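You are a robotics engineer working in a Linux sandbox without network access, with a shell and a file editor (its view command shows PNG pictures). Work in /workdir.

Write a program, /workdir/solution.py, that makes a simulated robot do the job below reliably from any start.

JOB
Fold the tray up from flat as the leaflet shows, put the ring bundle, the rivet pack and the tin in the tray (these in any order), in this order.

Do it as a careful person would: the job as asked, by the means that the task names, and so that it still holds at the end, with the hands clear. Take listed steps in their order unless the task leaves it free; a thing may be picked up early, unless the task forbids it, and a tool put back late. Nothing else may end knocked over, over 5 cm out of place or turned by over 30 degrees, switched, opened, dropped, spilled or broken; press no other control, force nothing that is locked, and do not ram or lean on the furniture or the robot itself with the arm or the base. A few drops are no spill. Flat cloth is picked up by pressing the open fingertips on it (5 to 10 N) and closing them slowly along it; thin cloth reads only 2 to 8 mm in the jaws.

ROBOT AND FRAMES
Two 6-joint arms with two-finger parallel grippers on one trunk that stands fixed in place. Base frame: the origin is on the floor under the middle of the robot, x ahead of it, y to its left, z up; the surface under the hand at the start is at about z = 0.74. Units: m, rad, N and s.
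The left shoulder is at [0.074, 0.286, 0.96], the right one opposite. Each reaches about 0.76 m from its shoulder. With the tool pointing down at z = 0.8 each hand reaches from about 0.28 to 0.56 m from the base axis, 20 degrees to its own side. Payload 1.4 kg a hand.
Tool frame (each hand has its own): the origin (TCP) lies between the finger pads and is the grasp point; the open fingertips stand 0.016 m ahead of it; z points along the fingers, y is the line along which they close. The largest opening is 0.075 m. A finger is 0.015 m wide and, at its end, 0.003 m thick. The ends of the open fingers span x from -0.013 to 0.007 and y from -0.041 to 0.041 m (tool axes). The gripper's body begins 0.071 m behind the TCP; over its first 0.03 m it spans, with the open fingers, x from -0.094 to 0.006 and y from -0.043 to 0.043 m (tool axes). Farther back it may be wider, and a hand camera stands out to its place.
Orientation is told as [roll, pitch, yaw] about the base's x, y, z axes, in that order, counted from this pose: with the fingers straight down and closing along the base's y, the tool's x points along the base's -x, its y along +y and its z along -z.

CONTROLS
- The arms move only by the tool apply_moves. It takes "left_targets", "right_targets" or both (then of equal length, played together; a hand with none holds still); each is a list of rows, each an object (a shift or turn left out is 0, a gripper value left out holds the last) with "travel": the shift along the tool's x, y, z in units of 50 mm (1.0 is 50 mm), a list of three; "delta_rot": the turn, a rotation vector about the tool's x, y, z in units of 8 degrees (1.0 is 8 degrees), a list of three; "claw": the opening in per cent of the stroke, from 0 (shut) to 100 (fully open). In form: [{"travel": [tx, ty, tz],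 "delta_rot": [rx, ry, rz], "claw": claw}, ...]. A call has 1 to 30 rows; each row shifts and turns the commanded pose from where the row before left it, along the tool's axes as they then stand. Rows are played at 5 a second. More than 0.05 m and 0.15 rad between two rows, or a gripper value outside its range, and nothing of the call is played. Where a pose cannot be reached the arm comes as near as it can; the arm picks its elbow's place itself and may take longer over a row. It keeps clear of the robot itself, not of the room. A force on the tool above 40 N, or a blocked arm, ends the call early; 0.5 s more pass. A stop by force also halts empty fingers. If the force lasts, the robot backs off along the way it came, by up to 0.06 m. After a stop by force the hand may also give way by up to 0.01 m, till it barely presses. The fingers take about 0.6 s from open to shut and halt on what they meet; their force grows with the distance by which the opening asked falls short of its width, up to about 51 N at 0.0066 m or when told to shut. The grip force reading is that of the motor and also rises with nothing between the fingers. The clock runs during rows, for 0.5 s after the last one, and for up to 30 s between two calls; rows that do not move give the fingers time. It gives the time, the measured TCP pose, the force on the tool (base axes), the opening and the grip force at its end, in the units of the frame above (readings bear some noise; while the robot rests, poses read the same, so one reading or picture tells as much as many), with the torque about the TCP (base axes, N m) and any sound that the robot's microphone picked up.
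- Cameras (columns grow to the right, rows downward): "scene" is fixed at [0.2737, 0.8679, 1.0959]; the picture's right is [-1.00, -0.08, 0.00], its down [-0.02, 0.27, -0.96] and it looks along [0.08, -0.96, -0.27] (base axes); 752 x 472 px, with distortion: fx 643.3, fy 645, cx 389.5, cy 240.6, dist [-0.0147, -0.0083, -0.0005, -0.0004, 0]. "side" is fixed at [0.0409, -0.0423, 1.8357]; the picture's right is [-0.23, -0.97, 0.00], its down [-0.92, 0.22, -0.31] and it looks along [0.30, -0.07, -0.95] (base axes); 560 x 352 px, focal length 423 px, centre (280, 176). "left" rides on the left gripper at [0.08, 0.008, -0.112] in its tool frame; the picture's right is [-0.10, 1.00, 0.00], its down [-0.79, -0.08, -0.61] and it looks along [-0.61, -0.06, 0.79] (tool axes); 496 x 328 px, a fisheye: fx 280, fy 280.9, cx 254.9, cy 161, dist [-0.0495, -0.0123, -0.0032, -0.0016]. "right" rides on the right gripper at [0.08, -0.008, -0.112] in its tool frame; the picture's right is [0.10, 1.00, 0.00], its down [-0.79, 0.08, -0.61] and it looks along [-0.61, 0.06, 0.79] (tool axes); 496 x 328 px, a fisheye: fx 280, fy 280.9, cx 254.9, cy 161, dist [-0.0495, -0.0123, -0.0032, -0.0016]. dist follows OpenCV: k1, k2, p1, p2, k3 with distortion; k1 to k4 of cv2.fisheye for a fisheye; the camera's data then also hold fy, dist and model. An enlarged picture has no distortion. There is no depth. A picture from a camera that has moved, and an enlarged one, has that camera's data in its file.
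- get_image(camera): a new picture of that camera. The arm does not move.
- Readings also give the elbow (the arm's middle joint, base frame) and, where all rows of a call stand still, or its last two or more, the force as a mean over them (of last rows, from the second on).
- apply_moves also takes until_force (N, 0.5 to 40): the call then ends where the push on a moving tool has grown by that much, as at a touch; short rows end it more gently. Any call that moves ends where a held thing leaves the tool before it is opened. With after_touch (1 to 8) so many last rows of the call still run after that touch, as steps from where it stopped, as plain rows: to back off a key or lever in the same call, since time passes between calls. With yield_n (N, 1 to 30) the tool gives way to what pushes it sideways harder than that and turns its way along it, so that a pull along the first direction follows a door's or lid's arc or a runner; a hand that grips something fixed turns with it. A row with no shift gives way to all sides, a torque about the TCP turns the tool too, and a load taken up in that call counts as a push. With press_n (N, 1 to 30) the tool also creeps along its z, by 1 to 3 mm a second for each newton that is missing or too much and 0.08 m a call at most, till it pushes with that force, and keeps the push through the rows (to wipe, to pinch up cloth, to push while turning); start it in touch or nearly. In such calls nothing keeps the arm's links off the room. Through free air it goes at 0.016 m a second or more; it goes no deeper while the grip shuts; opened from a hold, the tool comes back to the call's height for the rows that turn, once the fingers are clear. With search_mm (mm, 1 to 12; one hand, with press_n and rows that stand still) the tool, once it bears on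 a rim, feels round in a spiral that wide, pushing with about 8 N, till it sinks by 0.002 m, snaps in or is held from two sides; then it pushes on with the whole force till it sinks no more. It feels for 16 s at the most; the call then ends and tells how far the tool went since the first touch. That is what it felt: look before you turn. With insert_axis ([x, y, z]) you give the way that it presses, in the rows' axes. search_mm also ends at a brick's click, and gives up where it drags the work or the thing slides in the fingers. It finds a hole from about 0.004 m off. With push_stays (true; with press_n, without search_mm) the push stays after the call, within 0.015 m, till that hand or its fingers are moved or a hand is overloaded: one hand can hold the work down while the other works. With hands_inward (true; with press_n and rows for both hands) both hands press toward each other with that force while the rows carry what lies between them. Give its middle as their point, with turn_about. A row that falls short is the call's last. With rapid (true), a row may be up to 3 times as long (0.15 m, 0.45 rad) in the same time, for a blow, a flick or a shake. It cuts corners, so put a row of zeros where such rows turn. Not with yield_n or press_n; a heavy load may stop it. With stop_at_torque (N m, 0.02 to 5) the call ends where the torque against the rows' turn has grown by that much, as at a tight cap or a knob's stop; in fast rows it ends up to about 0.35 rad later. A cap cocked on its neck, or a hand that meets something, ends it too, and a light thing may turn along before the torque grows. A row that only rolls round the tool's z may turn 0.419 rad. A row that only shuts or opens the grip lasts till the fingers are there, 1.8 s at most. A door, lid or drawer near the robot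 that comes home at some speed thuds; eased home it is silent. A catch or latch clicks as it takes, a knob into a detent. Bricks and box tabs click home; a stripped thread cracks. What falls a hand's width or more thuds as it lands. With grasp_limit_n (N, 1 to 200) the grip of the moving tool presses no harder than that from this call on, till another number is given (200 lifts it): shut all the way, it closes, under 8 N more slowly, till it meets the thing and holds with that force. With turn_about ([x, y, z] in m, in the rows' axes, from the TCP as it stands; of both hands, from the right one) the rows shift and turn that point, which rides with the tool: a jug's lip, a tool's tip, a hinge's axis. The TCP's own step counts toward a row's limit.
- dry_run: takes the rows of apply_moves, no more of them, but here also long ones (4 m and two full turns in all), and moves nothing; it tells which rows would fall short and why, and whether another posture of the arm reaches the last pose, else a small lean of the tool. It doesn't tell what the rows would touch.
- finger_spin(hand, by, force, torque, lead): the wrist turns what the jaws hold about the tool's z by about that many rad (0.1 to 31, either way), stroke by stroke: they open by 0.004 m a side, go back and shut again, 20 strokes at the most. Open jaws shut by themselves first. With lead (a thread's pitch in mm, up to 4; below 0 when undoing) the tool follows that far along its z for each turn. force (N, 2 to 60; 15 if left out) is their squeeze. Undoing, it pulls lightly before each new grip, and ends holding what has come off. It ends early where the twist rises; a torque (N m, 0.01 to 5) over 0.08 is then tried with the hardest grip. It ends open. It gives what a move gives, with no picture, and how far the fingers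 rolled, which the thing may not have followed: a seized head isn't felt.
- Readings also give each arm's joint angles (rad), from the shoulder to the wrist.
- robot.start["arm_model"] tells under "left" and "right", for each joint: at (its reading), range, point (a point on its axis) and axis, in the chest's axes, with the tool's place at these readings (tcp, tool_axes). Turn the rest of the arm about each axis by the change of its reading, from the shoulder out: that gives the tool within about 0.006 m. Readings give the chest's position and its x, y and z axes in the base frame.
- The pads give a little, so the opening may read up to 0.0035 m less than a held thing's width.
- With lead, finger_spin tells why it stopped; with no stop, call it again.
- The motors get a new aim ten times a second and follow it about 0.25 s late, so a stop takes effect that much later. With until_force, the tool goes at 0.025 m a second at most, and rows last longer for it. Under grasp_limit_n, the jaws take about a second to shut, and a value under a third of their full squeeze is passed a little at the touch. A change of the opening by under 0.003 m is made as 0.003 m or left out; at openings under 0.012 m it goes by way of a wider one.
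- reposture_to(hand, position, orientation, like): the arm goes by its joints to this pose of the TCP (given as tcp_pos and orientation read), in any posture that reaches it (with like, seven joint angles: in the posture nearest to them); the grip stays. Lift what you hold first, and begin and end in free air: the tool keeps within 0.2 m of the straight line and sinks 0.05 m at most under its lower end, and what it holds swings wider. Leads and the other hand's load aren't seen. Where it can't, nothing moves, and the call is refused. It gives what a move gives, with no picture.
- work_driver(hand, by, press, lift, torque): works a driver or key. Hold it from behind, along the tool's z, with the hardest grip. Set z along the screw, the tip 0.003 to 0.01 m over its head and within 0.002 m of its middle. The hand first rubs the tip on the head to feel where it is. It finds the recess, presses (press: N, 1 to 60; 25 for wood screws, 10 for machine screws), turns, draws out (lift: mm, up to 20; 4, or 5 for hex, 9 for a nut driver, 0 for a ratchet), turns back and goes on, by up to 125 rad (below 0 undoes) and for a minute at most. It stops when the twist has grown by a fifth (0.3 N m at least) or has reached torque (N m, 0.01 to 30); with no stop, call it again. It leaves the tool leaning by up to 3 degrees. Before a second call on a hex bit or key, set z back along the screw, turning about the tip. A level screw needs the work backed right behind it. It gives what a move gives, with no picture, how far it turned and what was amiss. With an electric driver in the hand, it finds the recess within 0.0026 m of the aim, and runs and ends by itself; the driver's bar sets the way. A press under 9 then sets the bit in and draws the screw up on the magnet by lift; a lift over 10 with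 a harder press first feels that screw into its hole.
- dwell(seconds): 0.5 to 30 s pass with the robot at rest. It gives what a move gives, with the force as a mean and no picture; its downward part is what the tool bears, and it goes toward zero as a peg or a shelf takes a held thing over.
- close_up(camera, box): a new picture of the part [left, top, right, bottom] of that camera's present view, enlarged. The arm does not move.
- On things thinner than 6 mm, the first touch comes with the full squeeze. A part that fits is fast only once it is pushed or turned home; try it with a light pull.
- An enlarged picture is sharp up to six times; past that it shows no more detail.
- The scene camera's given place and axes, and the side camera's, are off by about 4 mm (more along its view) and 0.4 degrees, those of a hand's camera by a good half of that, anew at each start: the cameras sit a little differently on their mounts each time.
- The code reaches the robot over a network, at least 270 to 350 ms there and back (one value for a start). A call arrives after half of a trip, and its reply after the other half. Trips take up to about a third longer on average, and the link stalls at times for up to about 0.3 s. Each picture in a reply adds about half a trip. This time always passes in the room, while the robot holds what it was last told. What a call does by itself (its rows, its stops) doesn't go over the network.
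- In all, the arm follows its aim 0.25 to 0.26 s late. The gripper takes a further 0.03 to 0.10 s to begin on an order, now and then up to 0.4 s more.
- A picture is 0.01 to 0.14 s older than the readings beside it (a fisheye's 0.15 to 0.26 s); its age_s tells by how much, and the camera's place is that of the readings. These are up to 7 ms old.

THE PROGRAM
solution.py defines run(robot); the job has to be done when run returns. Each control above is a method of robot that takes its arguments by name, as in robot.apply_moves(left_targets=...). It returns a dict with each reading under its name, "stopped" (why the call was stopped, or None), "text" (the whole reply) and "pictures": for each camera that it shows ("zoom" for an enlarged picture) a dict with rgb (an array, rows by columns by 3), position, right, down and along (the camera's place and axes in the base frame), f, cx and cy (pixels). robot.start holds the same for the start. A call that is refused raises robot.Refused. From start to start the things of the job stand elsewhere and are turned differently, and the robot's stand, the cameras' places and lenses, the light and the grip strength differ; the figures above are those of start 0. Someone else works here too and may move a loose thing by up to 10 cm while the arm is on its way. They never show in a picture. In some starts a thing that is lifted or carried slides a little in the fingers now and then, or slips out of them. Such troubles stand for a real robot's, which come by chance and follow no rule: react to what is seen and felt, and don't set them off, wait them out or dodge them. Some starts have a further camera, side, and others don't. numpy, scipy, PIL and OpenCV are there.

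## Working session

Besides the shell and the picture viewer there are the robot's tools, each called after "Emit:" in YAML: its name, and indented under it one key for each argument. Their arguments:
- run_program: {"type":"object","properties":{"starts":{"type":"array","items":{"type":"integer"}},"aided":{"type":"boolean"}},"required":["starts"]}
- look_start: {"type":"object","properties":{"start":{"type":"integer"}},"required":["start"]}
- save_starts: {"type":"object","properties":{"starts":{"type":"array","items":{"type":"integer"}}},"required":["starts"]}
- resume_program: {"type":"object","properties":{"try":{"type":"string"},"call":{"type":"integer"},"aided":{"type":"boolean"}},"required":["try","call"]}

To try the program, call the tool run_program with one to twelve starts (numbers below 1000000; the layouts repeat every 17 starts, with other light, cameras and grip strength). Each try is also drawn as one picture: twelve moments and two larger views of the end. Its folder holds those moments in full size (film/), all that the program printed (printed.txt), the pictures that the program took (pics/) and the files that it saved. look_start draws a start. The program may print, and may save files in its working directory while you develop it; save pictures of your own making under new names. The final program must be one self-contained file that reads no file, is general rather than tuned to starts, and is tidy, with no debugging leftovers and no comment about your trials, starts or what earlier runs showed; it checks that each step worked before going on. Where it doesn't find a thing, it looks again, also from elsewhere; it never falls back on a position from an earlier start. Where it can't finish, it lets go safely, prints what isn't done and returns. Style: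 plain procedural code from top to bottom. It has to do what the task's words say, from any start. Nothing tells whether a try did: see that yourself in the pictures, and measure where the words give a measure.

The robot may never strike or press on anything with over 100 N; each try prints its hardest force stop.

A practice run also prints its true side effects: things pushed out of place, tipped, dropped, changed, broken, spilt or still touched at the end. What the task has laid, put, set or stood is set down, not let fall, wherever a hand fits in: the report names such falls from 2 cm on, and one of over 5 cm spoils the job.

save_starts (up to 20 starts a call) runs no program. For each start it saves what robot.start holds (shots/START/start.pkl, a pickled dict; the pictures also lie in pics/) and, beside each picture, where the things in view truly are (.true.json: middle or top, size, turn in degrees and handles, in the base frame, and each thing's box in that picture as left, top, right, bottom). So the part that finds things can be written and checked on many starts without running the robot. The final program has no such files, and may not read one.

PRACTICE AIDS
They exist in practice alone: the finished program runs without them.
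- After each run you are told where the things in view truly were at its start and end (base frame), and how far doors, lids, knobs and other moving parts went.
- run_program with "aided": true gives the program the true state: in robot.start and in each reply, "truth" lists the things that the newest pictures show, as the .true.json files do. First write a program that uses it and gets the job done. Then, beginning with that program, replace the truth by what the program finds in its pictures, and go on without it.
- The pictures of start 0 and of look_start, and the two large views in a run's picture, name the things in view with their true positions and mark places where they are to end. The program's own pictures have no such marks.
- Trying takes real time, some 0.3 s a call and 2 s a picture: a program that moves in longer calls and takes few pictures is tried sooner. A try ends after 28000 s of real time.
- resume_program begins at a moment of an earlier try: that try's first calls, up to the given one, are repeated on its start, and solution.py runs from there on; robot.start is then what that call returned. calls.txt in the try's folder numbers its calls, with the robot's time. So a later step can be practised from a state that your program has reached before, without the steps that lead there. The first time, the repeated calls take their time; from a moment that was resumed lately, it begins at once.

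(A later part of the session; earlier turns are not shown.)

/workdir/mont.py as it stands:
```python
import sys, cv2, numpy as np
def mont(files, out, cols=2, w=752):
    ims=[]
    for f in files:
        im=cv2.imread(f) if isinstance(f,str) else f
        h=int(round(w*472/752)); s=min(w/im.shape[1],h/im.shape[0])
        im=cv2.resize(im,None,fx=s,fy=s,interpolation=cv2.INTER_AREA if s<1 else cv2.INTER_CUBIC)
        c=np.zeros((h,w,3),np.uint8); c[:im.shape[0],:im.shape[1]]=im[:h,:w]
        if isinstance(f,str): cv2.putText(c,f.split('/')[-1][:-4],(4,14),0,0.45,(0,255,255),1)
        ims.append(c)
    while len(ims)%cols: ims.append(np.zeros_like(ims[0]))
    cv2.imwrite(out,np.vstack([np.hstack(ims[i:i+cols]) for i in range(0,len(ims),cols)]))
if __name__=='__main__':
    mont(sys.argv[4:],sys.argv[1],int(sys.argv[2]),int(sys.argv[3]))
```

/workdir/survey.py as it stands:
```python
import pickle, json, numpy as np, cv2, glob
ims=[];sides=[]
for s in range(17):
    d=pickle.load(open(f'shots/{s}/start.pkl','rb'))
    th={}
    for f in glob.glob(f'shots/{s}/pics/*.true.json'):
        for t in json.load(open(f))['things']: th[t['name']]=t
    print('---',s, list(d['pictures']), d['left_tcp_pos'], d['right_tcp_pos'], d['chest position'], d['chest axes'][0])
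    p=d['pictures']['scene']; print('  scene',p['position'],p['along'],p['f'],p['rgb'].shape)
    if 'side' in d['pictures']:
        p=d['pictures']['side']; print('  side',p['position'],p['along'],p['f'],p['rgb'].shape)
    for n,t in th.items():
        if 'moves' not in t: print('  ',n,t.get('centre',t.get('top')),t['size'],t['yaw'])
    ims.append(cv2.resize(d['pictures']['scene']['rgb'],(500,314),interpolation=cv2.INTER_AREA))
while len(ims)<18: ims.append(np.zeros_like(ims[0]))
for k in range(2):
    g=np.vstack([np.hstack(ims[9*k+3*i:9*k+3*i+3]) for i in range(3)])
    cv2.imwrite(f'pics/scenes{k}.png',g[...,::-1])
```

View /workdir/pics/m.png

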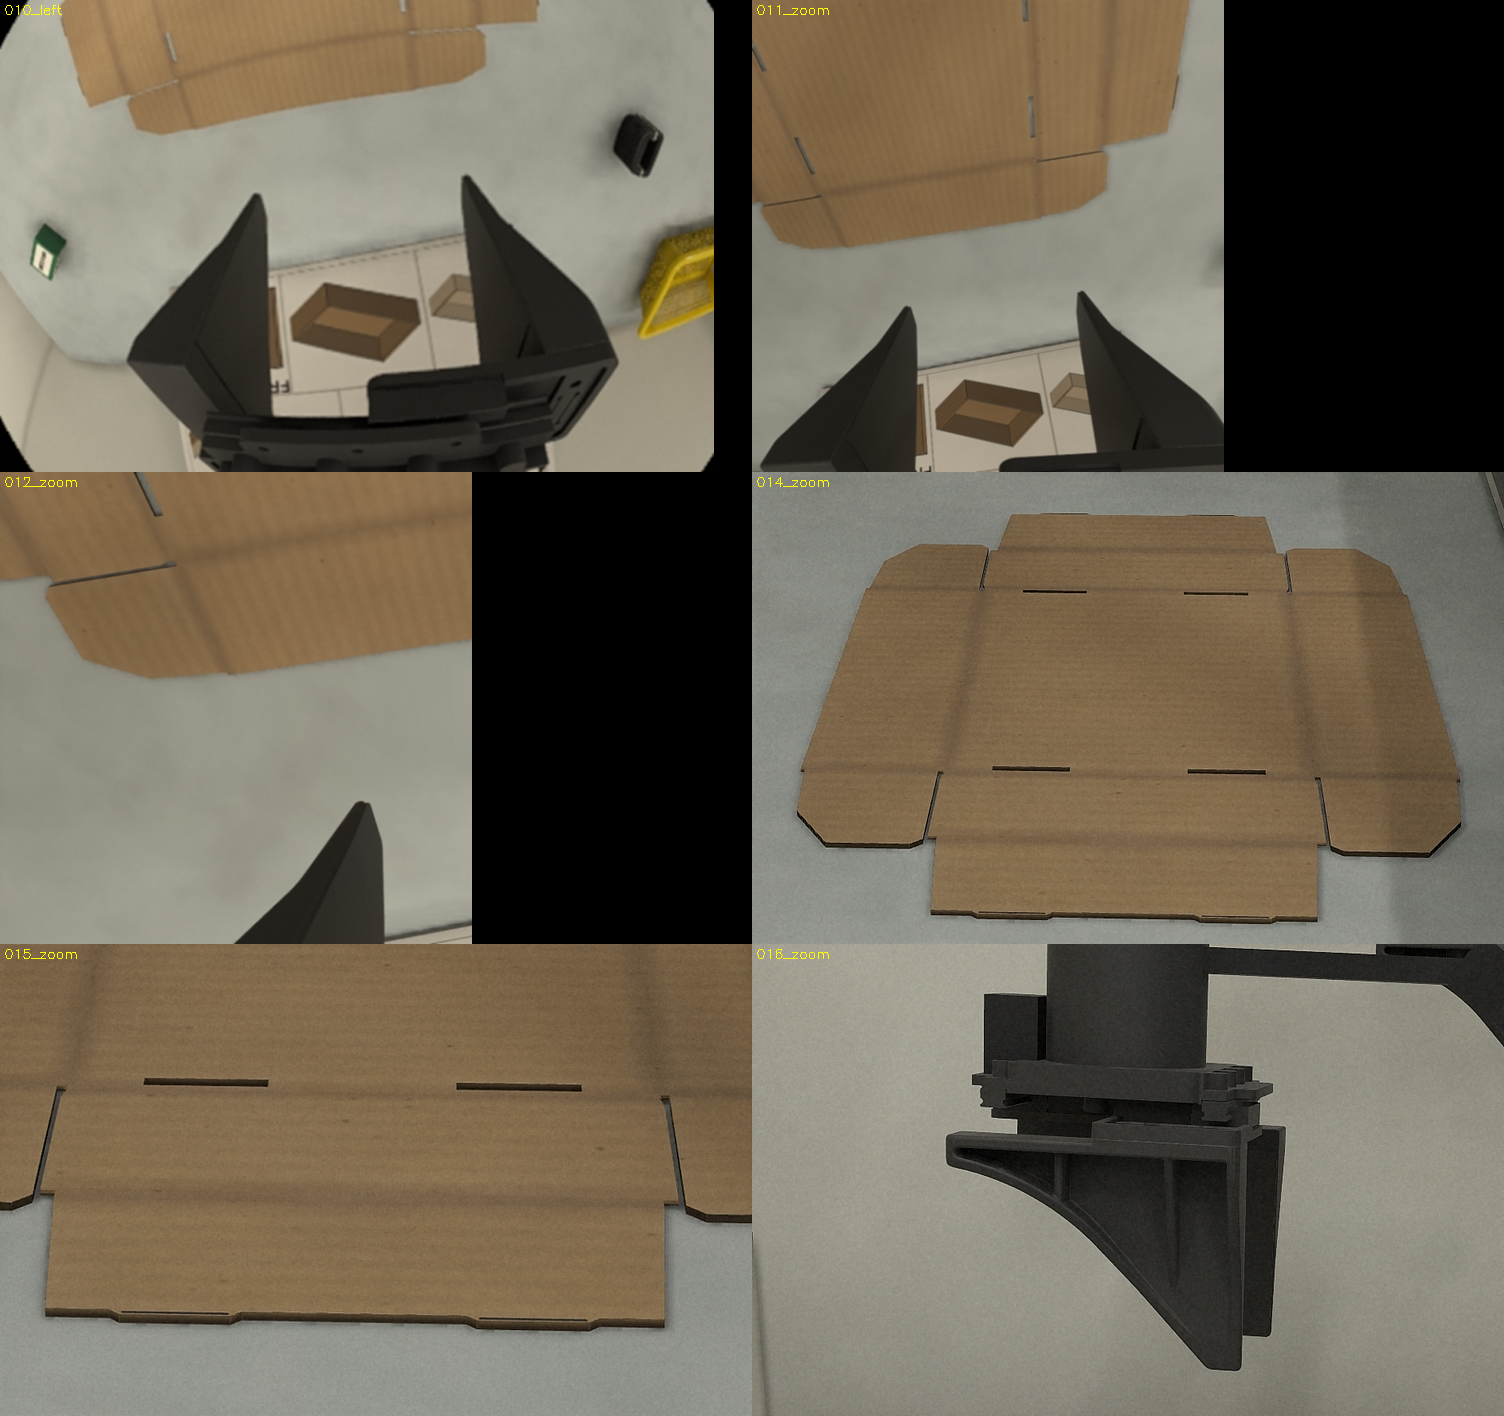

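```bash
cd /workdir; cat > dev.py <<'EOF'
import json, cv2, numpy as np
def load(path):
    p=json.load(open(path.replace('.png','.json')))
    for k in ('position','right','down','along'): p[k]=np.array(p[k])
    p['rgb']=cv2.imread(path)[...,::-1].copy()
    return p
def project(p,X):
    R=np.array([p['right'],p['down'],p['along']]); c=(np.asarray(X)-p['position'])@R.T
    x=c[...,0]/c[...,2]; y=c[...,1]/c[...,2]
    if p.get('model')=='fisheye':
        rr=np.hypot(c[...,0],c[...,1])+1e-12; th=np.arctan2(rr,c[...,2]); k=p['dist']
        td=th*(1+k[0]*th**2+k[1]*th**4+k[2]*th**6+k[3]*th**8); x=c[...,0]/rr*td; y=c[...,1]/rr*td
    elif 'dist' in p:
        k1,k2,p1,p2,k3=p['dist']; r2=x*x+y*y; g=1+k1*r2+k2*r2**2+k3*r2**3
        x,y=x*g+2*p1*x*y+p2*(r2+2*x*x), y*g+p1*(r2+2*y*y)+2*p2*x*y
    return np.stack([x*p['f']+p['cx'],y*p.get('fy',p['f'])+p['cy']],-1)
def rectify(p,o,u,v,nu,nv,s):
    a=(np.arange(nu)-nu/2)*s; b=(np.arange(nv)-nv/2)*s
    X=np.asarray(o)+a[None,:,None]*np.asarray(u)+b[:,None,None]*np.asarray(v)
    m=project(p,X).astype(np.float32)
    return cv2.remap(p['rgb'],m[...,0],m[...,1],cv2.INTER_CUBIC)
def grid(im,s,step=0.01):
    im=im.copy(); h,w=im.shape[:2]; n=step/s; o=im.copy()
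    for i in range(-int(w/2/n),int(w/2/n)+1):
        x=int(round(w/2+i*n)); cv2.line(o,(x,0),(x,h),(0,0,255) if i%5 else (255,0,0),1)
        if i%2==0: cv2.putText(im,str(int(round(i*step*1000))),(x-8,10),0,0.35,(255,255,0),1); cv2.putText(o,str(int(round(i*step*1000))),(x-8,10),0,0.35,(255,255,0),1)
    for i in range(-int(h/2/n),int(h/2/n)+1):
        y=int(round(h/2+i*n)); cv2.line(o,(0,y),(w,y),(0,0,255) if i%5 else (255,0,0),1)
        if i%2==0: cv2.putText(im,str(int(round(i*step*1000))),(0,y+4),0,0.35,(255,255,0),1); cv2.putText(o,str(int(round(i*step*1000))),(0,y+4),0,0.35,(255,255,0),1)
    return cv2.addWeighted(im,0.7,o,0.3,0)
EOF
python3 - <<'EOF'
from dev import *
p=load('runs/003_start0/pics/014_zoom.png')
a=np.radians(91.7); u=np.array([np.cos(a),np.sin(a),0]); v=np.array([np.sin(a),-np.cos(a),0])
im=rectify(p,[0.313,-0.029,0.742],u,v,1560,900,0.0003)
cv2.imwrite('pics/m.png',grid(im,0.0003)[...,::-1])
p=load('runs/003_start0/pics/016_zoom.png')
im=rectify(p,[0.392+0.03,0.0302+0.039,0.9522+0.05],[-1,0,0],[0,0,-1],800,800,0.0002)
im=np.clip(im.astype(float)*2,0,255).astype(np.uint8)
cv2.imwrite('pics/m2.png',grid(im,0.0002)[...,::-1])
EOF
```

```text
(no output)
```

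View /workdir/pics/m.png

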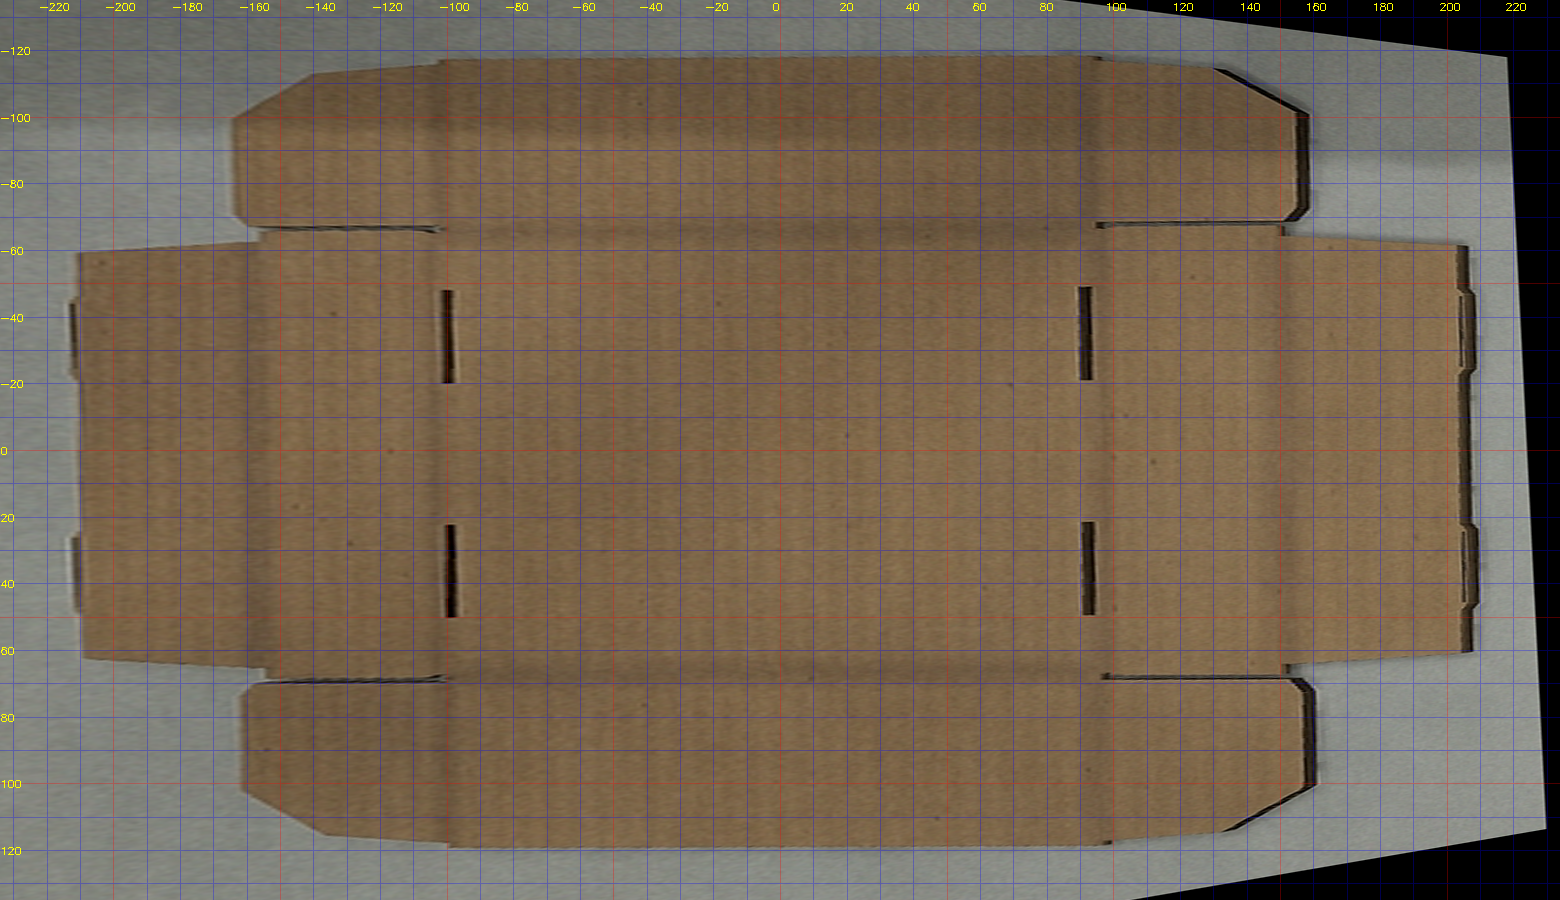

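View /workdir/pics/m2.png

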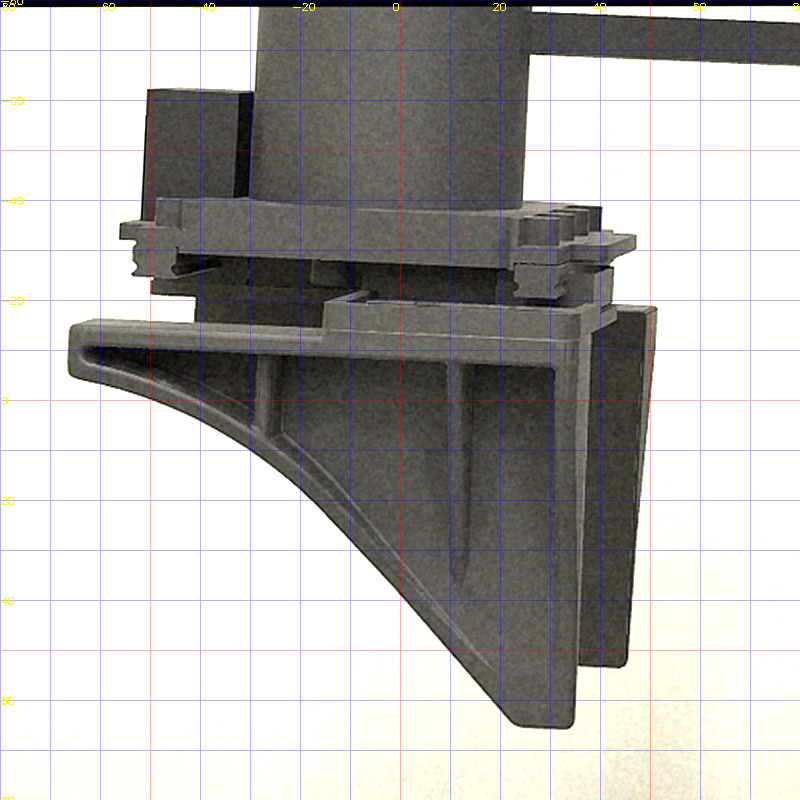

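```bash
cd /workdir
cat > lib.py <<'EOF'
import numpy as np, cv2
from scipy.spatial.transform import Rotation as Rot
np.set_printoptions(precision=4, suppress=True, linewidth=200)
DOWN = np.diag([-1.0, 1.0, -1.0])
UP = np.array([0, 0, 1.0])
TIP = np.array([0, 0, 0.016])
S = {}
def rot(axis, deg):
    axis = np.asarray(axis, float)
    return Rot.from_rotvec(axis / np.linalg.norm(axis) * np.radians(deg)).as_matrix()
def read(hand, r=None):
    r = r or S['last']
    return np.array(r[hand + '_tcp_pos']), Rot.from_euler('xyz', r[hand + '_orientation']).as_matrix() @ DOWN
def init(robot):
    S.update(robot=robot, last=robot.start, cmd={})
    for h in ('left', 'right'):
        S['cmd'][h] = read(h)
def line(a, b, n):
    w = Rot.from_matrix(a[1].T @ b[1]).as_rotvec()
    return [(a[0] + (b[0] - a[0]) * t, a[1] @ Rot.from_rotvec(w * t).as_matrix()) for t in np.arange(1, n + 1) / n]
def path(a, poses, step=0.03, turn=0.12):
    out = []
    for b in poses:
        n = max(np.linalg.norm(b[0] - a[0]) / step, Rot.from_matrix(a[1].T @ b[1]).magnitude() / turn, 1)
        out += line(a, b, int(np.ceil(n - 1e-6)))
        a = b
    return out
def play(paths, claw=None, still=0, **kw):
    n = max(len(p) for p in paths.values()) + still
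    rows = {}
    for h, ps in paths.items():
        a = S['cmd'][h]; rows[h] = []
        for b in list(ps) + [ps[-1] if len(ps) else a] * (n - len(ps)):
            row = {'travel': (a[1].T @ (b[0] - a[0]) / 0.05).tolist(), 'delta_rot': (Rot.from_matrix(a[1].T @ b[1]).as_rotvec() / np.radians(8)).tolist()}
            if claw and h in claw: row['claw'] = claw[h]
            rows[h].append(row); a = b
        S['cmd'][h] = a
    for i in range(0, n, 30):
        S['last'] = S['robot'].apply_moves(**{h + '_targets': r[i:i + 30] for h, r in rows.items()}, **kw)
        if S['last']['stopped']: break
    return S['last']
def go(hand, poses, step=0.03, claw=None, **kw):
    return play({hand: path(S['cmd'][hand], poses, step)}, None if claw is None else {hand: claw}, **kw)
def show(tag, hand):
    r = S['last']; p, R = read(hand); c = S['cmd'][hand]
    print(f"{tag:14s} t={r['clock']:.1f} {hand[0]} tip", np.round((p + R @ TIP) * 1000, 1), 'err', np.round((p + R @ TIP - c[0] - c[1] @ TIP) * 1000, 1), 'rot', np.round(np.degrees(Rot.from_matrix(R @ c[1].T).as_rotvec()), 1), 'F', r.get(hand + '_mean force', r[hand + '_force']), 'w', r[hand + '_grip_width'], r['stopped'] or '')
def tip_pose(t, R):
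    return np.asarray(t, float) - R @ TIP, R
def angles(r=None):
    r = r or S['last']
    return {''.join(w[0] for w in t['name'].split()[1:]): t['now'] for t in r.get('truth', []) if 'now' in t}
EOF
cat > exp.py <<'EOF'
def run(robot):
    init(robot)
    h='right'
    go(h,[tip_pose([0.40,-0.27,0.90],DOWN)],claw=0,still=2); show('above',h)
    print('truth' in S['last'], angles())
    for z in (0.80,0.77,0.755,0.75,0.745,0.74,0.735,0.73,0.725,0.72):
        go(h,[tip_pose([0.40,-0.27,z],DOWN)],step=0.01,still=3); show('z %.3f'%z,h)
    for i in range(2):
        go(h,[S['cmd'][h]],still=3); show('still',h)
    for z in (0.725,0.73,0.735,0.74,0.745,0.75,0.77):
        go(h,[tip_pose([0.40,-0.27,z],DOWN)],step=0.01,still=3); show('z %.3f'%z,h)
    for x in (0.402,0.404,0.406,0.408,0.41,0.408,0.406,0.404):
        go(h,[tip_pose([x,-0.27,0.77],DOWN)],step=0.01,still=3); show('x %.3f'%x,h)
    go(h,[tip_pose([0.40,-0.27,0.72],DOWN)],step=0.005,until_force=5); show('until',h); print(S['last']['text'][:600])
    S['cmd'][h]=read(h)
    go(h,[S['cmd'][h]],still=3); show('still',h)
    go(h,[S['cmd'][h]],still=8,press_n=8); show('press',h);print(S['last']['text'][:600])
    go(h,[S['cmd'][h]],still=3); show('still',h)
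    go(h,[S['cmd'][h]],still=8,press_n=8,push_stays=True); show('press stay',h)
    robot.dwell(seconds=1)
    go('left',[S['cmd']['left']],still=3); show('left still',h)
    go(h,[(S['cmd'][h][0]+UP*0.03,S['cmd'][h][1])],still=3); show('up',h)
EOF
cat lib.py exp.py > solution.py
```

```text
(no output)
```

Emit:
run_program:
  starts: [0]
  aided: true

```text
start 0: the program ran to its end; ended at 66 s after 36 calls; force stops 0; side effects: none; picture: runs/004_start0/film.png
truly, at the start (base frame, m): tray middle [0.313, -0.029, 0.741], turned 92.0 degrees; ring bundle middle [0.479, 0.303, 0.761], turned 171.0 degrees; tray inside top [0.309, -0.029, 0.742], turned 92.0 degrees; rivet pack middle [0.542, -0.419, 0.756], turned 128.0 degrees; tin middle [0.258, -0.441, 0.756], turned -117.0 degrees; tray right outer wall middle [0.308, 0.098, 0.741], turned to 0.0 degrees (shut 90.0, open 0.0); tray right back ear middle [0.218, 0.096, 0.741], turned to 0.0 degrees (shut 90.0, open 0.0); tray back wall middle [0.221, -0.032, 0.741], turned to 0.0 degrees (shut 90.0, open 0.0); tray right wall top middle [0.307, 0.126, 0.741], turned to 0.0 degrees (shut 90.0, open 0.0); tray right inner wall middle [0.306, 0.154, 0.741], turned to 0.0 degrees (shut 90.0, open 0.0); tray right front ear middle [0.399, 0.102, 0.741], turned to 0.0 degrees (shut 90.0, open 0.0); tray front wall middle [0.405, -0.026, 0.741], turned to 0.0 degrees (shut 90.0, open 0.0); tray left wall top middle [0.318, -0.184, 0.741], turned to 0.0 degrees (shut 90.0, open 0.0); tray left outer wall middle [0.317, -0.156, 0.741], turned to 0.0 degrees (shut 90.0, open 0.0); tray left inner wall middle [0.319, -0.212, 0.741], turned to 0.0 degrees (shut 90.0, open 0.0); tray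 left back ear middle [0.226, -0.16, 0.741], turned to 0.0 degrees (shut 90.0, open 0.0)
truly, at the end (base frame, m): tray middle [0.313, -0.029, 0.741], turned 92.0 degrees; ring bundle middle [0.479, 0.303, 0.761], turned 171.0 degrees; tray inside top [0.309, -0.029, 0.742], turned 92.0 degrees; rivet pack middle [0.542, -0.419, 0.756], turned 128.0 degrees; tin middle [0.258, -0.441, 0.756], turned -117.0 degrees; tray left inner wall middle [0.319, -0.212, 0.741], turned to 0.0 degrees (shut 90.0, open 0.0); tray left front ear middle [0.407, -0.153, 0.741], turned to 0.0 degrees (shut 90.0, open 0.0); tray left wall top middle [0.318, -0.184, 0.741], turned to 0.0 degrees (shut 90.0, open 0.0); tray left outer wall middle [0.317, -0.156, 0.741], turned to 0.0 degrees (shut 90.0, open 0.0); tray left back ear middle [0.226, -0.16, 0.741], turned to 0.0 degrees (shut 90.0, open 0.0); tray right outer wall middle [0.308, 0.098, 0.741], turned to 0.0 degrees (shut 90.0, open 0.0); tray right back ear middle [0.218, 0.096, 0.741], turned to 0.0 degrees (shut 90.0, open 0.0); tray back wall middle [0.221, -0.032, 0.741], turned to 0.0 degrees (shut 90.0, open 0.0); tray right wall top middle [0.307, 0.126, 0.741], turned to 0.0 degrees (shut 90.0, open 0.0); tray right inner wall middle [0.306, 0.154, 0.741], turned to 0.0 degrees (shut 90.0, open 0.0); tray front wall middle [0.405, -0.026, 0.741], turned to 0.0 degrees (shut 90.0, open 0.0)
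truly, parts that move: tray right outer wall turns from 90 (shut) to 0 (open) degrees: 0 at the start, 0 to 0 on the way, 0 at the end; tray right back ear turns from 90 (shut) to 0 (open) degrees: 0 at the start, 0 to 0 on the way, 0 at the end; tray back wall turns from 90 (shut) to 0 (open) degrees: 0 at the start, 0 to 0 on the way, 0 at the end; tray right wall top turns from 90 (shut) to 0 (open) degrees: 0 at the start, 0 to 0 on the way, 0 at the end; tray right inner wall turns from 90 (shut) to 0 (open) degrees: 0 at the start, 0 to 0 on the way, 0 at the end; tray right front ear turns from 90 (shut) to 0 (open) degrees: 0 at the start, 0 to 0 on the way, 0 at the end; tray front wall turns from 90 (shut) to 0 (open) degrees: 0 at the start, 0 to 0 on the way, 0 at the end; tray left wall top turns from 90 (shut) to 0 (open) degrees: 0 at the start, 0 to 0 on the way, 0 at the end
ot [0. 0. 0.] F [3.03, -0.01, -0.59] w 0.0 
x 0.406        t=48.0 r tip [ 406.5 -270.1  768.2] err [ 0.5 -0.1 -1.8] rot [0.  0.2 0. ] F [3.23, 0.49, -0.57] w 0.0 
x 0.404        t=49.6 r tip [ 403.4 -270.2  768.8] err [-0.6 -0.2 -1.2] rot [-0.   0.3  0.1] F [3.02, 0.19, -0.62] w 0.0 
until          t=52.3 r tip [ 401.3 -269.6  739.5] err [ 1.3  0.4 19.5] rot [ 0.  -0.2  0.2] F [1.4, -0.1, 0.0] w 0.0 stopped in row 9 (right hand): the force on the tool changed by as much as was asked; the commanded pose now lies on the row's line, as far along as the tool got
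clock: 52.3
left_tcp_pos: [0.271, 0.0363, 0.9528]
left_orientation: [0.0, -0.005, -0.002]
left_force: [0.8, -0.6, -0.7]
left_ft_torque: [-0.02, -0.02, 0.04]
left_grip_width: 0.075
left_grasp_force: 0.1
left_joint angles: [0.803, 0.365, 0.0, 1.499, 1.274, 1.574, 0.801]
left_elbow: [0.1391, 0.2178, 1.207]
right_tcp_pos: [0.4013, -0.2696, 0.7555]
right_orientation: [0.0, -0.003, 0.003]
right_force: [1.4, -0.1, 0.0]
right_ft_torque: [-0.04, 0.01, 0.05]
right_grip_width: 0.0
right_grasp_force: 39.3
right_joint angles: [0.079, 0.716, 0.0, 1.799, 0.623, 1.573, 0.077]
right_elbow: [0.2528, -0.2849, 1.
still          t=54.0 r tip [ 401.3 -269.7  739.5] err [ 0.  -0.1 -0. ] rot [0. 0. 0.] F [0.91, -0.22, 0.65] w 0.0 
press          t=56.7 r tip [ 401.4 -269.7  738.9] err [ 0.1 -0.1 -0.6] rot [-0.1 -0.  -0. ] F [-1.09, -0.57, 7.87] w 0.0 
clock: 56.7
left_tcp_pos: [0.271, 0.0363, 0.9528]
left_orientation: [0.0, -0.005, -0.002]
left_force: [1.3, -0.5, -0.7]
left_mean force: [0.1, -0.01, -0.05]
left_ft_torque: [-0.01, 0.01, -0.02]
left_grip_width: 0.075
left_grasp_force: 0.1
left_joint angles: [0.803, 0.365, 0.0, 1.499, 1.274, 1.574, 0.801]
left_elbow: [0.1391, 0.2178, 1.207]
right_tcp_pos: [0.4014, -0.2697, 0.7549]
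right_orientation: [-0.002, -0.003, 0.003]
right_force: [-1.5, -0.1, 9.0]
right_mean force: [-1.09, -0.57, 7.87]
right_ft_torque: [0.02, 0.0, -0.01]
right_grip_width: 0.0
right_grasp_force: 39.4
right_joint angles: [0
still          t=58.4 r tip [ 401.4 -269.7  738.9] err [ 0.1 -0.1 -0.6] rot [-0.1 -0.  -0. ] F [-1.9, -0.45, 8.74] w 0.0 
press stay     t=61.0 r tip [ 401.4 -269.6  738.8] err [ 0.1 -0.  -0.7] rot [-0.1 -0.  -0. ] F [-2.43, -0.73, 10.52] w 0.0 
left still     t=64.5 r tip [ 401.4 -269.6  738.8] err [ 0.1 -0.  -0.7] rot [-0.1 -0.  -0. ] F [-2.62, -0.64, 10.36] w 0.0 
up             t=66.2 r tip [ 398.1 -269.8  749.6] err [ -3.2  -0.2 -19.9] rot [-0.1  0.5  0.1] F [0.0, -0.3, -1.58] w 0.0
```

```bash
cd /workdir; grep -v -E "^(left|right|chest|clock)" $(ls -d runs/* | tail -1)/printed.txt | cut -c1-250
```

```text
above          t=2.4 r tip [ 399.1 -272.2  899.4] err [-0.9 -2.2 -0.6] rot [-0.1  0.1 -0.1] F [-4.2, -0.08, -0.69] w 0.0 
True {'liw': 0.0, 'lfe': 0.0, 'lwt': 0.0, 'row': 0.0, 'rbe': 0.0, 'low': 0.0, 'bw': 0.0, 'rwt': 0.0, 'riw': 0.0, 'rfe': 0.0, 'fw': 0.0}
z 0.800        t=5.8 r tip [ 401.4 -270.2  801.7] err [ 1.4 -0.2  1.7] rot [ 0.  -0.2  0.1] F [1.31, -0.29, 1.0] w 0.0 
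z 0.770        t=7.9 r tip [ 400.9 -269.9  771.4] err [0.9 0.1 1.4] rot [ 0.  -0.3  0.1] F [-0.23, -0.48, 1.45] w 0.0 
z 0.755        t=9.8 r tip [ 401.8 -270.7  757. ] err [ 1.8 -0.7  2. ] rot [-0.  -0.4 -0. ] F [0.33, 0.19, 1.16] w 0.0 
z 0.750        t=11.4 r tip [ 400.5 -270.5  750.9] err [ 0.5 -0.5  0.9] rot [-0.  -0.2 -0. ] F [0.31, 0.31, 1.19] w 0.0 
z 0.745        t=13.1 r tip [ 401.  -270.6  746. ] err [ 1.  -0.6  1. ] rot [-0.  -0.3 -0. ] F [0.06, -0.08, 0.79] w 0.0 
z 0.740        t=14.7 r tip [ 401.4 -270.5  741.5] err [ 1.4 -0.5  1.5] rot [-0.  -0.3 -0. ] F [-0.3, 0.11, 1.14] w 0.0 
z 0.735        t=16.4 r tip [ 401.7 -270.5  739.2] err [ 1.7 -0.5  4.2] rot [-0.  -0.3 -0. ] F [-0.64, 0.28, 3.25] w 0.0 
z 0.730        t=18.0 r tip [ 401.6 -270.2  739. ] err [ 1.6 -0.2  9. ] rot [ 0.  -0.3  0.1] F [-0.35, -0.37, 5.62] w 0.0 
z 0.725        t=19.7 r tip [ 401.6 -270.3  738.8] err [ 1.6 -0.3 13.8] rot [ 0.  -0.2  0.1] F [-2.71, -0.18, 8.61] w 0.0 
z 0.720        t=21.3 r tip [ 401.7 -270.   738.8] err [ 1.7  0.  18.8] rot [ 0.  -0.2  0.1] F [-1.34, -0.4, 11.62] w 0.0 
still          t=23.0 r tip [ 401.7 -270.   738.8] err [ 1.7  0.  18.8] rot [ 0.  -0.2  0.1] F [-1.38, -0.49, 11.07] w 0.0 
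still          t=24.7 r tip [ 401.7 -270.   738.8] err [ 1.7  0.  18.8] rot [ 0.  -0.2  0.1] F [-1.52, -0.33, 11.12] w 0.0 
z 0.725        t=26.3 r tip [ 401.7 -270.   739. ] err [ 1.7  0.  14. ] rot [ 0.  -0.2  0.1] F [-0.64, -0.23, 7.75] w 0.0 
z 0.730        t=28.0 r tip [ 401.7 -270.3  739.2] err [ 1.7 -0.3  9.2] rot [-0.  -0.2 -0. ] F [0.67, 0.08, 5.22] w 0.0 
z 0.735        t=29.6 r tip [ 401.6 -270.1  739.4] err [ 1.6 -0.1  4.4] rot [ 0.  -0.2  0.1] F [-0.39, -0.25, 1.98] w 0.0 
z 0.740        t=31.3 r tip [ 401.5 -270.3  739.6] err [ 1.5 -0.3 -0.4] rot [-0.  -0.2 -0. ] F [0.55, 0.23, -0.58] w 0.0 
z 0.745        t=32.9 r tip [ 399.6 -270.5  743.2] err [-0.4 -0.5 -1.8] rot [0.  0.1 0. ] F [3.5, 0.19, -1.95] w 0.0 
z 0.750        t=34.6 r tip [ 399.7 -270.6  747.3] err [-0.3 -0.6 -2.7] rot [0. 0. 0.] F [1.35, 0.05, -1.19] w 0.0 
z 0.770        t=36.4 r tip [ 398.8 -270.3  767.8] err [-1.2 -0.3 -2.2] rot [-0.   0.2  0.1] F [1.82, -0.22, -1.61] w 0.0 
x 0.402        t=38.0 r tip [ 401.6 -269.9  769.1] err [-0.4  0.1 -0.9] rot [ 0.  -0.1  0.1] F [-2.0, -0.16, -0.08] w 0.0 
x 0.404        t=39.7 r tip [ 404.3 -269.8  770.9] err [0.3 0.2 0.9] rot [ 0.  -0.3  0.1] F [-3.52, -0.09, 0.66] w 0.0 
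x 0.406        t=41.4 r tip [ 406.5 -270.2  770.7] err [ 0.5 -0.2  0.7] rot [-0.  -0.3 -0. ] F [-2.74, -0.28, 0.09] w 0.0 
x 0.408        t=43.0 r tip [ 408.7 -269.7  770.4] err [0.7 0.3 0.4] rot [-0.  -0.3 -0. ] F [-3.1, -0.28, 0.37] w 0.0 
x 0.410        t=44.7 r tip [ 410.9 -270.1  770.4] err [ 0.9 -0.1  0.4] rot [-0.  -0.3 -0. ] F [-3.27, -0.1, 0.7] w 0.0 
x 0.408        t=46.3 r tip [ 408.  -270.   768.9] err [ 0.  -0.  -1.1] rot [0. 0. 0.] F [3.03, -0.01, -0.59] w 0.0 
x 0.406        t=48.0 r tip [ 406.5 -270.1  768.2] err [ 0.5 -0.1 -1.8] rot [0.  0.2 0. ] F [3.23, 0.49, -0.57] w 0.0 
x 0.404        t=49.6 r tip [ 403.4 -270.2  768.8] err [-0.6 -0.2 -1.2] rot [-0.   0.3  0.1] F [3.02, 0.19, -0.62] w 0.0 
until          t=52.3 r tip [ 401.3 -269.6  739.5] err [ 1.3  0.4 19.5] rot [ 0.  -0.2  0.2] F [1.4, -0.1, 0.0] w 0.0 stopped in row 9 (right hand): the force on the tool changed by as much as was asked; the commanded pose now lies on the row's line,
still          t=54.0 r tip [ 401.3 -269.7  739.5] err [ 0.  -0.1 -0. ] rot [0. 0. 0.] F [0.91, -0.22, 0.65] w 0.0 
press          t=56.7 r tip [ 401.4 -269.7  738.9] err [ 0.1 -0.1 -0.6] rot [-0.1 -0.  -0. ] F [-1.09, -0.57, 7.87] w 0.0 
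still          t=58.4 r tip [ 401.4 -269.7  738.9] err [ 0.1 -0.1 -0.6] rot [-0.1 -0.  -0. ] F [-1.9, -0.45, 8.74] w 0.0 
press stay     t=61.0 r tip [ 401.4 -269.6  738.8] err [ 0.1 -0.  -0.7] rot [-0.1 -0.  -0. ] F [-2.43, -0.73, 10.52] w 0.0 
up             t=66.2 r tip [ 398.1 -269.8  749.6] err [ -3.2  -0.2 -19.9] rot [-0.1  0.5  0.1] F [0.0, -0.3, -1.58] w 0.0 
```

```bash
cd /workdir
cat > exp.py <<'EOF'
def run(robot):
    init(robot)
    c=np.array([0.313,-0.029,0.741]); a=np.radians(91.7); u=np.array([np.cos(a),np.sin(a),0]); v=np.array([np.sin(a),-np.cos(a),0])
    P=lambda a,b,z: c+a*u+b*v+z*UP
    R=rot(UP,1.7)@DOWN
    play({'left':path(S['cmd']['left'],[tip_pose(P(0.075,0,0.04),R)]),'right':path(S['cmd']['right'],[tip_pose(P(-0.05,0.14,0.12),R),tip_pose(P(-0.05,0.14,0.03),R)])},claw={'left':0,'right':0},still=2)
    show('above','left');show('above','right')
    go('left',[tip_pose(P(0.075,0,-0.024),R)],step=0.01,still=2); show('hold','left')
    go('right',[tip_pose(P(-0.05,0.14,-0.007),R)],step=0.01,still=2); show('down','right')
    robot.get_image(camera='right')
    for b in (0.13,0.125,0.121,0.117):
        go('right',[tip_pose(P(-0.05,b,-0.005),R)],step=0.005,still=2); show('in %.3f'%b,'right')
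    robot.close_up(camera='scene',box=[290,230,440,330])
    rad=0.117-0.006-0.066
    for ph in (5,10,20,30,40,50,60):
        q=np.radians(ph)
        go('right',[tip_pose(P(-0.05,0.066+0.006+rad*np.cos(q),rad*np.sin(q)),R)],step=0.004,still=2); show('arc %d'%ph,'right'); print(angles())
    robot.close_up(camera='scene',box=[290,230,440,330])
    for b in (0.08,0.07,0.06,0.05):
        go('right',[tip_pose(P(-0.05,b,0.035),R)],step=0.005,still=2); show('in %.3f'%b,'right'); print(angles())
    go('right',[tip_pose(P(-0.05,0.13,0.035),R)],step=0.01,still=2); show('back','right'); print(angles())
    robot.dwell(seconds=5); print(angles(robot.dwell(seconds=5)))
    robot.get_image(camera='scene')
EOF
cat lib.py exp.py > solution.py; cat > last.sh <<'EOF'
#!/bin/bash
d=$(ls -d /workdir/runs/* | sort -V | tail -1); echo $d; cut -c1-${1:-220} $d/printed.txt; ls $d/pics | grep png | grep -v ^000 | tr '\n' ' '
EOF
chmod +x last.sh
```

```text
(no output)
```

Emit:
run_program:
  starts: [0]
  aided: true

```text
start 0: the program ran to its end; ended at 49 s after 25 calls; force stops 0; side effects: kit tray is still touched; picture: runs/005_start0/film.png
truly, at the start (base frame, m): tray middle [0.313, -0.029, 0.741], turned 92.0 degrees; ring bundle middle [0.479, 0.303, 0.761], turned 171.0 degrees; tray inside top [0.309, -0.029, 0.742], turned 92.0 degrees; rivet pack middle [0.542, -0.419, 0.756], turned 128.0 degrees; tin middle [0.258, -0.441, 0.756], turned -117.0 degrees; tray right outer wall middle [0.308, 0.098, 0.741], turned to 0.0 degrees (shut 90.0, open 0.0); tray right back ear middle [0.218, 0.096, 0.741], turned to 0.0 degrees (shut 90.0, open 0.0); tray back wall middle [0.221, -0.032, 0.741], turned to 0.0 degrees (shut 90.0, open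 0.0); tray right wall top middle [0.307, 0.126, 0.741], turned to 0.0 degrees (shut 90.0, open 0.0); tray right inner wall middle [0.306, 0.154, 0.741], turned to 0.0 degrees (shut 90.0, open 0.0); tray right front ear middle [0.399, 0.102, 0.741], turned to 0.0 degrees (shut 90.0, open 0.0); tray front wall middle [0.405, -0.026, 0.741], turned to 0.0 degrees (shut 90.0, open 0.0); tray left wall top middle [0.318, -0.184, 0.741], turned to 0.0 degrees (shut 90.0, open 0.0); tray left outer wall middle [0.317, -0.156, 0.741], turned to 0.0 degrees (shut 90.0, open 0.0); tray left inner wall middle [0.319, -0.212, 0.741], turned to 0.0 degrees (shut 90.0, open 0.0); tray left back ear middle [0.226, -0.16, 0.741], turned to 0.0 degrees (shut 90.0, open 0.0)
truly, at the end (base frame, m): tray middle [0.313, -0.029, 0.741], turned 92.0 degrees; ring bundle middle [0.479, 0.303, 0.761], turned 171.0 degrees; tray inside top [0.309, -0.029, 0.742], turned 92.0 degrees; rivet pack middle [0.542, -0.419, 0.756], turned 128.0 degrees; tin middle [0.258, -0.441, 0.756], turned -117.0 degrees; tray right outer wall middle [0.308, 0.098, 0.741], turned to 0.0 degrees (shut 90.0, open 0.0); tray right wall top middle [0.308, 0.126, 0.741], turned to -0.0 degrees (shut 90.0, open 0.0); tray right front ear middle [0.399, 0.101, 0.741], turned to 0.0 degrees (shut 90.0, open 0.0); tray right back ear middle [0.218, 0.095, 0.741], turned to 0.0 degrees (shut 90.0, open 0.0); tray right inner wall middle [0.307, 0.154, 0.741], turned to -0.0 degrees (shut 90.0, open 0.0); tray front wall middle [0.405, -0.026, 0.741], turned to 0.0 degrees (shut 90.0, open 0.0); tray back wall middle [0.221, -0.032, 0.741], turned to 0.0 degrees (shut 90.0, open 0.0); tray left front ear middle [0.407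, -0.154, 0.741], turned to -0.0 degrees (shut 90.0, open 0.0); tray left outer wall middle [0.317, -0.156, 0.741], turned to -0.0 degrees (shut 90.0, open 0.0); tray left wall top middle [0.318, -0.184, 0.741], turned to 0.0 degrees (shut 90.0, open 0.0); tray left back ear middle [0.226, -0.16, 0.741], turned to -0.0 degrees (shut 90.0, open 0.0)
truly, parts that move: tray right outer wall turns from 90 (shut) to 0 (open) degrees: 0 at the start, 0 to 0 on the way, 0 at the end; tray right back ear turns from 90 (shut) to 0 (open) degrees: 0 at the start, 0 to 0 on the way, 0 at the end; tray back wall turns from 90 (shut) to 0 (open) degrees: 0 at the start, 0 to 0 on the way, 0 at the end; tray right wall top turns from 90 (shut) to 0 (open) degrees: 0 at the start, 0 to 0 on the way, -0 at the end; tray right inner wall turns from 90 (shut) to 0 (open) degrees: 0 at the start, 0 to 0 on the way, -0 at the end; tray right front ear turns from 90 (shut) to 0 (open) degrees: 0 at the start, 0 to 0 on the way, 0 at the end; tray front wall turns from 90 (shut) to 0 (open) degrees: 0 at the start, 0 to 0 on the way, 0 at the end; tray left wall top turns from 90 (shut) to 0 (open) degrees: 0 at the start, 0 to 0 on the way, 0 at the end
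-0.0, 'lwt': 0.0, 'liw': 0.0}
arc 30         t=20.8 r tip [ 381.9 -102.2  885.8] err [-43.5 -26.5 122.3] rot [-0.1  0.5 -0.4] F [2.65, 1.17, -0.6] w 0.0 
{'row': 0.0, 'rwt': -0.0, 'rfe': 0.0, 'rbe': 0.0, 'riw': -0.0, 'fw': 0.0, 'bw': 0.0, 'lfe': -0.0, 'low': -0.0, 'lwt': 0.0, 'liw': 0.0}
arc 40         t=22.5 r tip [ 378.3 -102.   893.5] err [-42.6 -26.2 123.6] rot [ 0.1  0.3 -0.4] F [2.34, 0.56, -0.85] w 0.0 
{'row': 0.0, 'rwt': -0.0, 'rfe': 0.0, 'rbe': 0.0, 'riw': -0.0, 'fw': 0.0, 'bw': 0.0, 'lfe': -0.0, 'low': -0.0, 'lwt': 0.0, 'liw': 0.0}
arc 50         t=24.1 r tip [ 373.5 -102.5  899.3] err [-41.8 -26.5 123.8] rot [ 0.1  0.2 -0.4] F [3.43, 1.67, 0.12] w 0.0 
{'row': 0.0, 'rwt': -0.0, 'rfe': 0.0, 'rbe': 0.0, 'riw': -0.0, 'fw': 0.0, 'bw': 0.0, 'lfe': -0.0, 'low': -0.0, 'lwt': 0.0, 'liw': 0.0}
arc 60         t=25.8 r tip [ 367.  -101.9  903.5] err [-41.9 -25.7 123.5] rot [ 0.1  0.2 -0.3] F [3.66, 1.9, 0.14] w 0.0 
{'row': 0.0, 'rwt': -0.0, 'rfe': 0.0, 'rbe': 0.0, 'riw': -0.0, 'fw': 0.0, 'bw': 0.0, 'lfe': -0.0, 'low': -0.0, 'lwt': 0.0, 'liw': 0.0}
in 0.080       t=28.4 r tip [ 351.6 -103.7  899.9] err [-42.9 -27.1 123.9] rot [-0.   0.5 -0.4] F [4.64, 2.43, 0.48] w 0.0 
{'row': 0.0, 'rwt': -0.0, 'rfe': 0.0, 'rbe': 0.0, 'riw': -0.0, 'fw': 0.0, 'bw': 0.0, 'low': -0.0, 'lfe': -0.0, 'lwt': 0.0, 'liw': 0.0}
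in 0.070       t=30.0 r tip [ 341.3 -104.1  899.5] err [-43.2 -27.2 123.5] rot [-0.   0.5 -0.4] F [3.48, 1.57, 0.65] w 0.0 
{'row': 0.0, 'rwt': -0.0, 'rfe': 0.0, 'rbe': 0.0, 'riw': -0.0, 'fw': 0.0, 'bw': 0.0, 'low': -0.0, 'lfe': -0.0, 'lwt': 0.0, 'liw': 0.0}
in 0.060       t=31.7 r tip [ 331.1 -104.2  899.9] err [-43.4 -27.  123.9] rot [-0.   0.5 -0.4] F [4.35, 2.44, 1.01] w 0.0 
{'row': 0.0, 'rwt': -0.0, 'rfe': 0.0, 'rbe': 0.0, 'riw': -0.0, 'fw': 0.0, 'bw': 0.0, 'low': -0.0, 'lwt': 0.0, 'lfe': -0.0, 'liw': 0.0}
in 0.050       t=33.4 r tip [ 321.4 -104.2  899. ] err [-43.1 -26.7 123. ] rot [-0.   0.5 -0.4] F [4.03, 1.94, 0.6] w 0.0 
{'row': 0.0, 'rwt': -0.0, 'rfe': 0.0, 'rbe': 0.0, 'riw': -0.0, 'fw': 0.0, 'bw': 0.0, 'low': -0.0, 'lwt': 0.0, 'lfe': -0.0, 'liw': 0.0}
back           t=36.2 r tip [ 400.8 -101.1  900.5] err [-43.6 -25.9 124.5] rot [ 0.2  0.  -0.5] F [-6.07, -2.64, -1.57] w 0.0 
{'row': 0.0, 'rwt': -0.0, 'rfe': 0.0, 'rbe': 0.0, 'riw': -0.0, 'fw': 0.0, 'bw': 0.0, 'lfe': -0.0, 'low': -0.0, 'lwt': 0.0, 'lbe': -0.0}
{'row': 0.0, 'rwt': -0.0, 'rfe': 0.0, 'rbe': 0.0, 'riw': -0.0, 'fw': 0.0, 'bw': 0.0, 'lfe': -0.0, 'low': -0.0, 'lwt': 0.0, 'lbe': -0.0}
```

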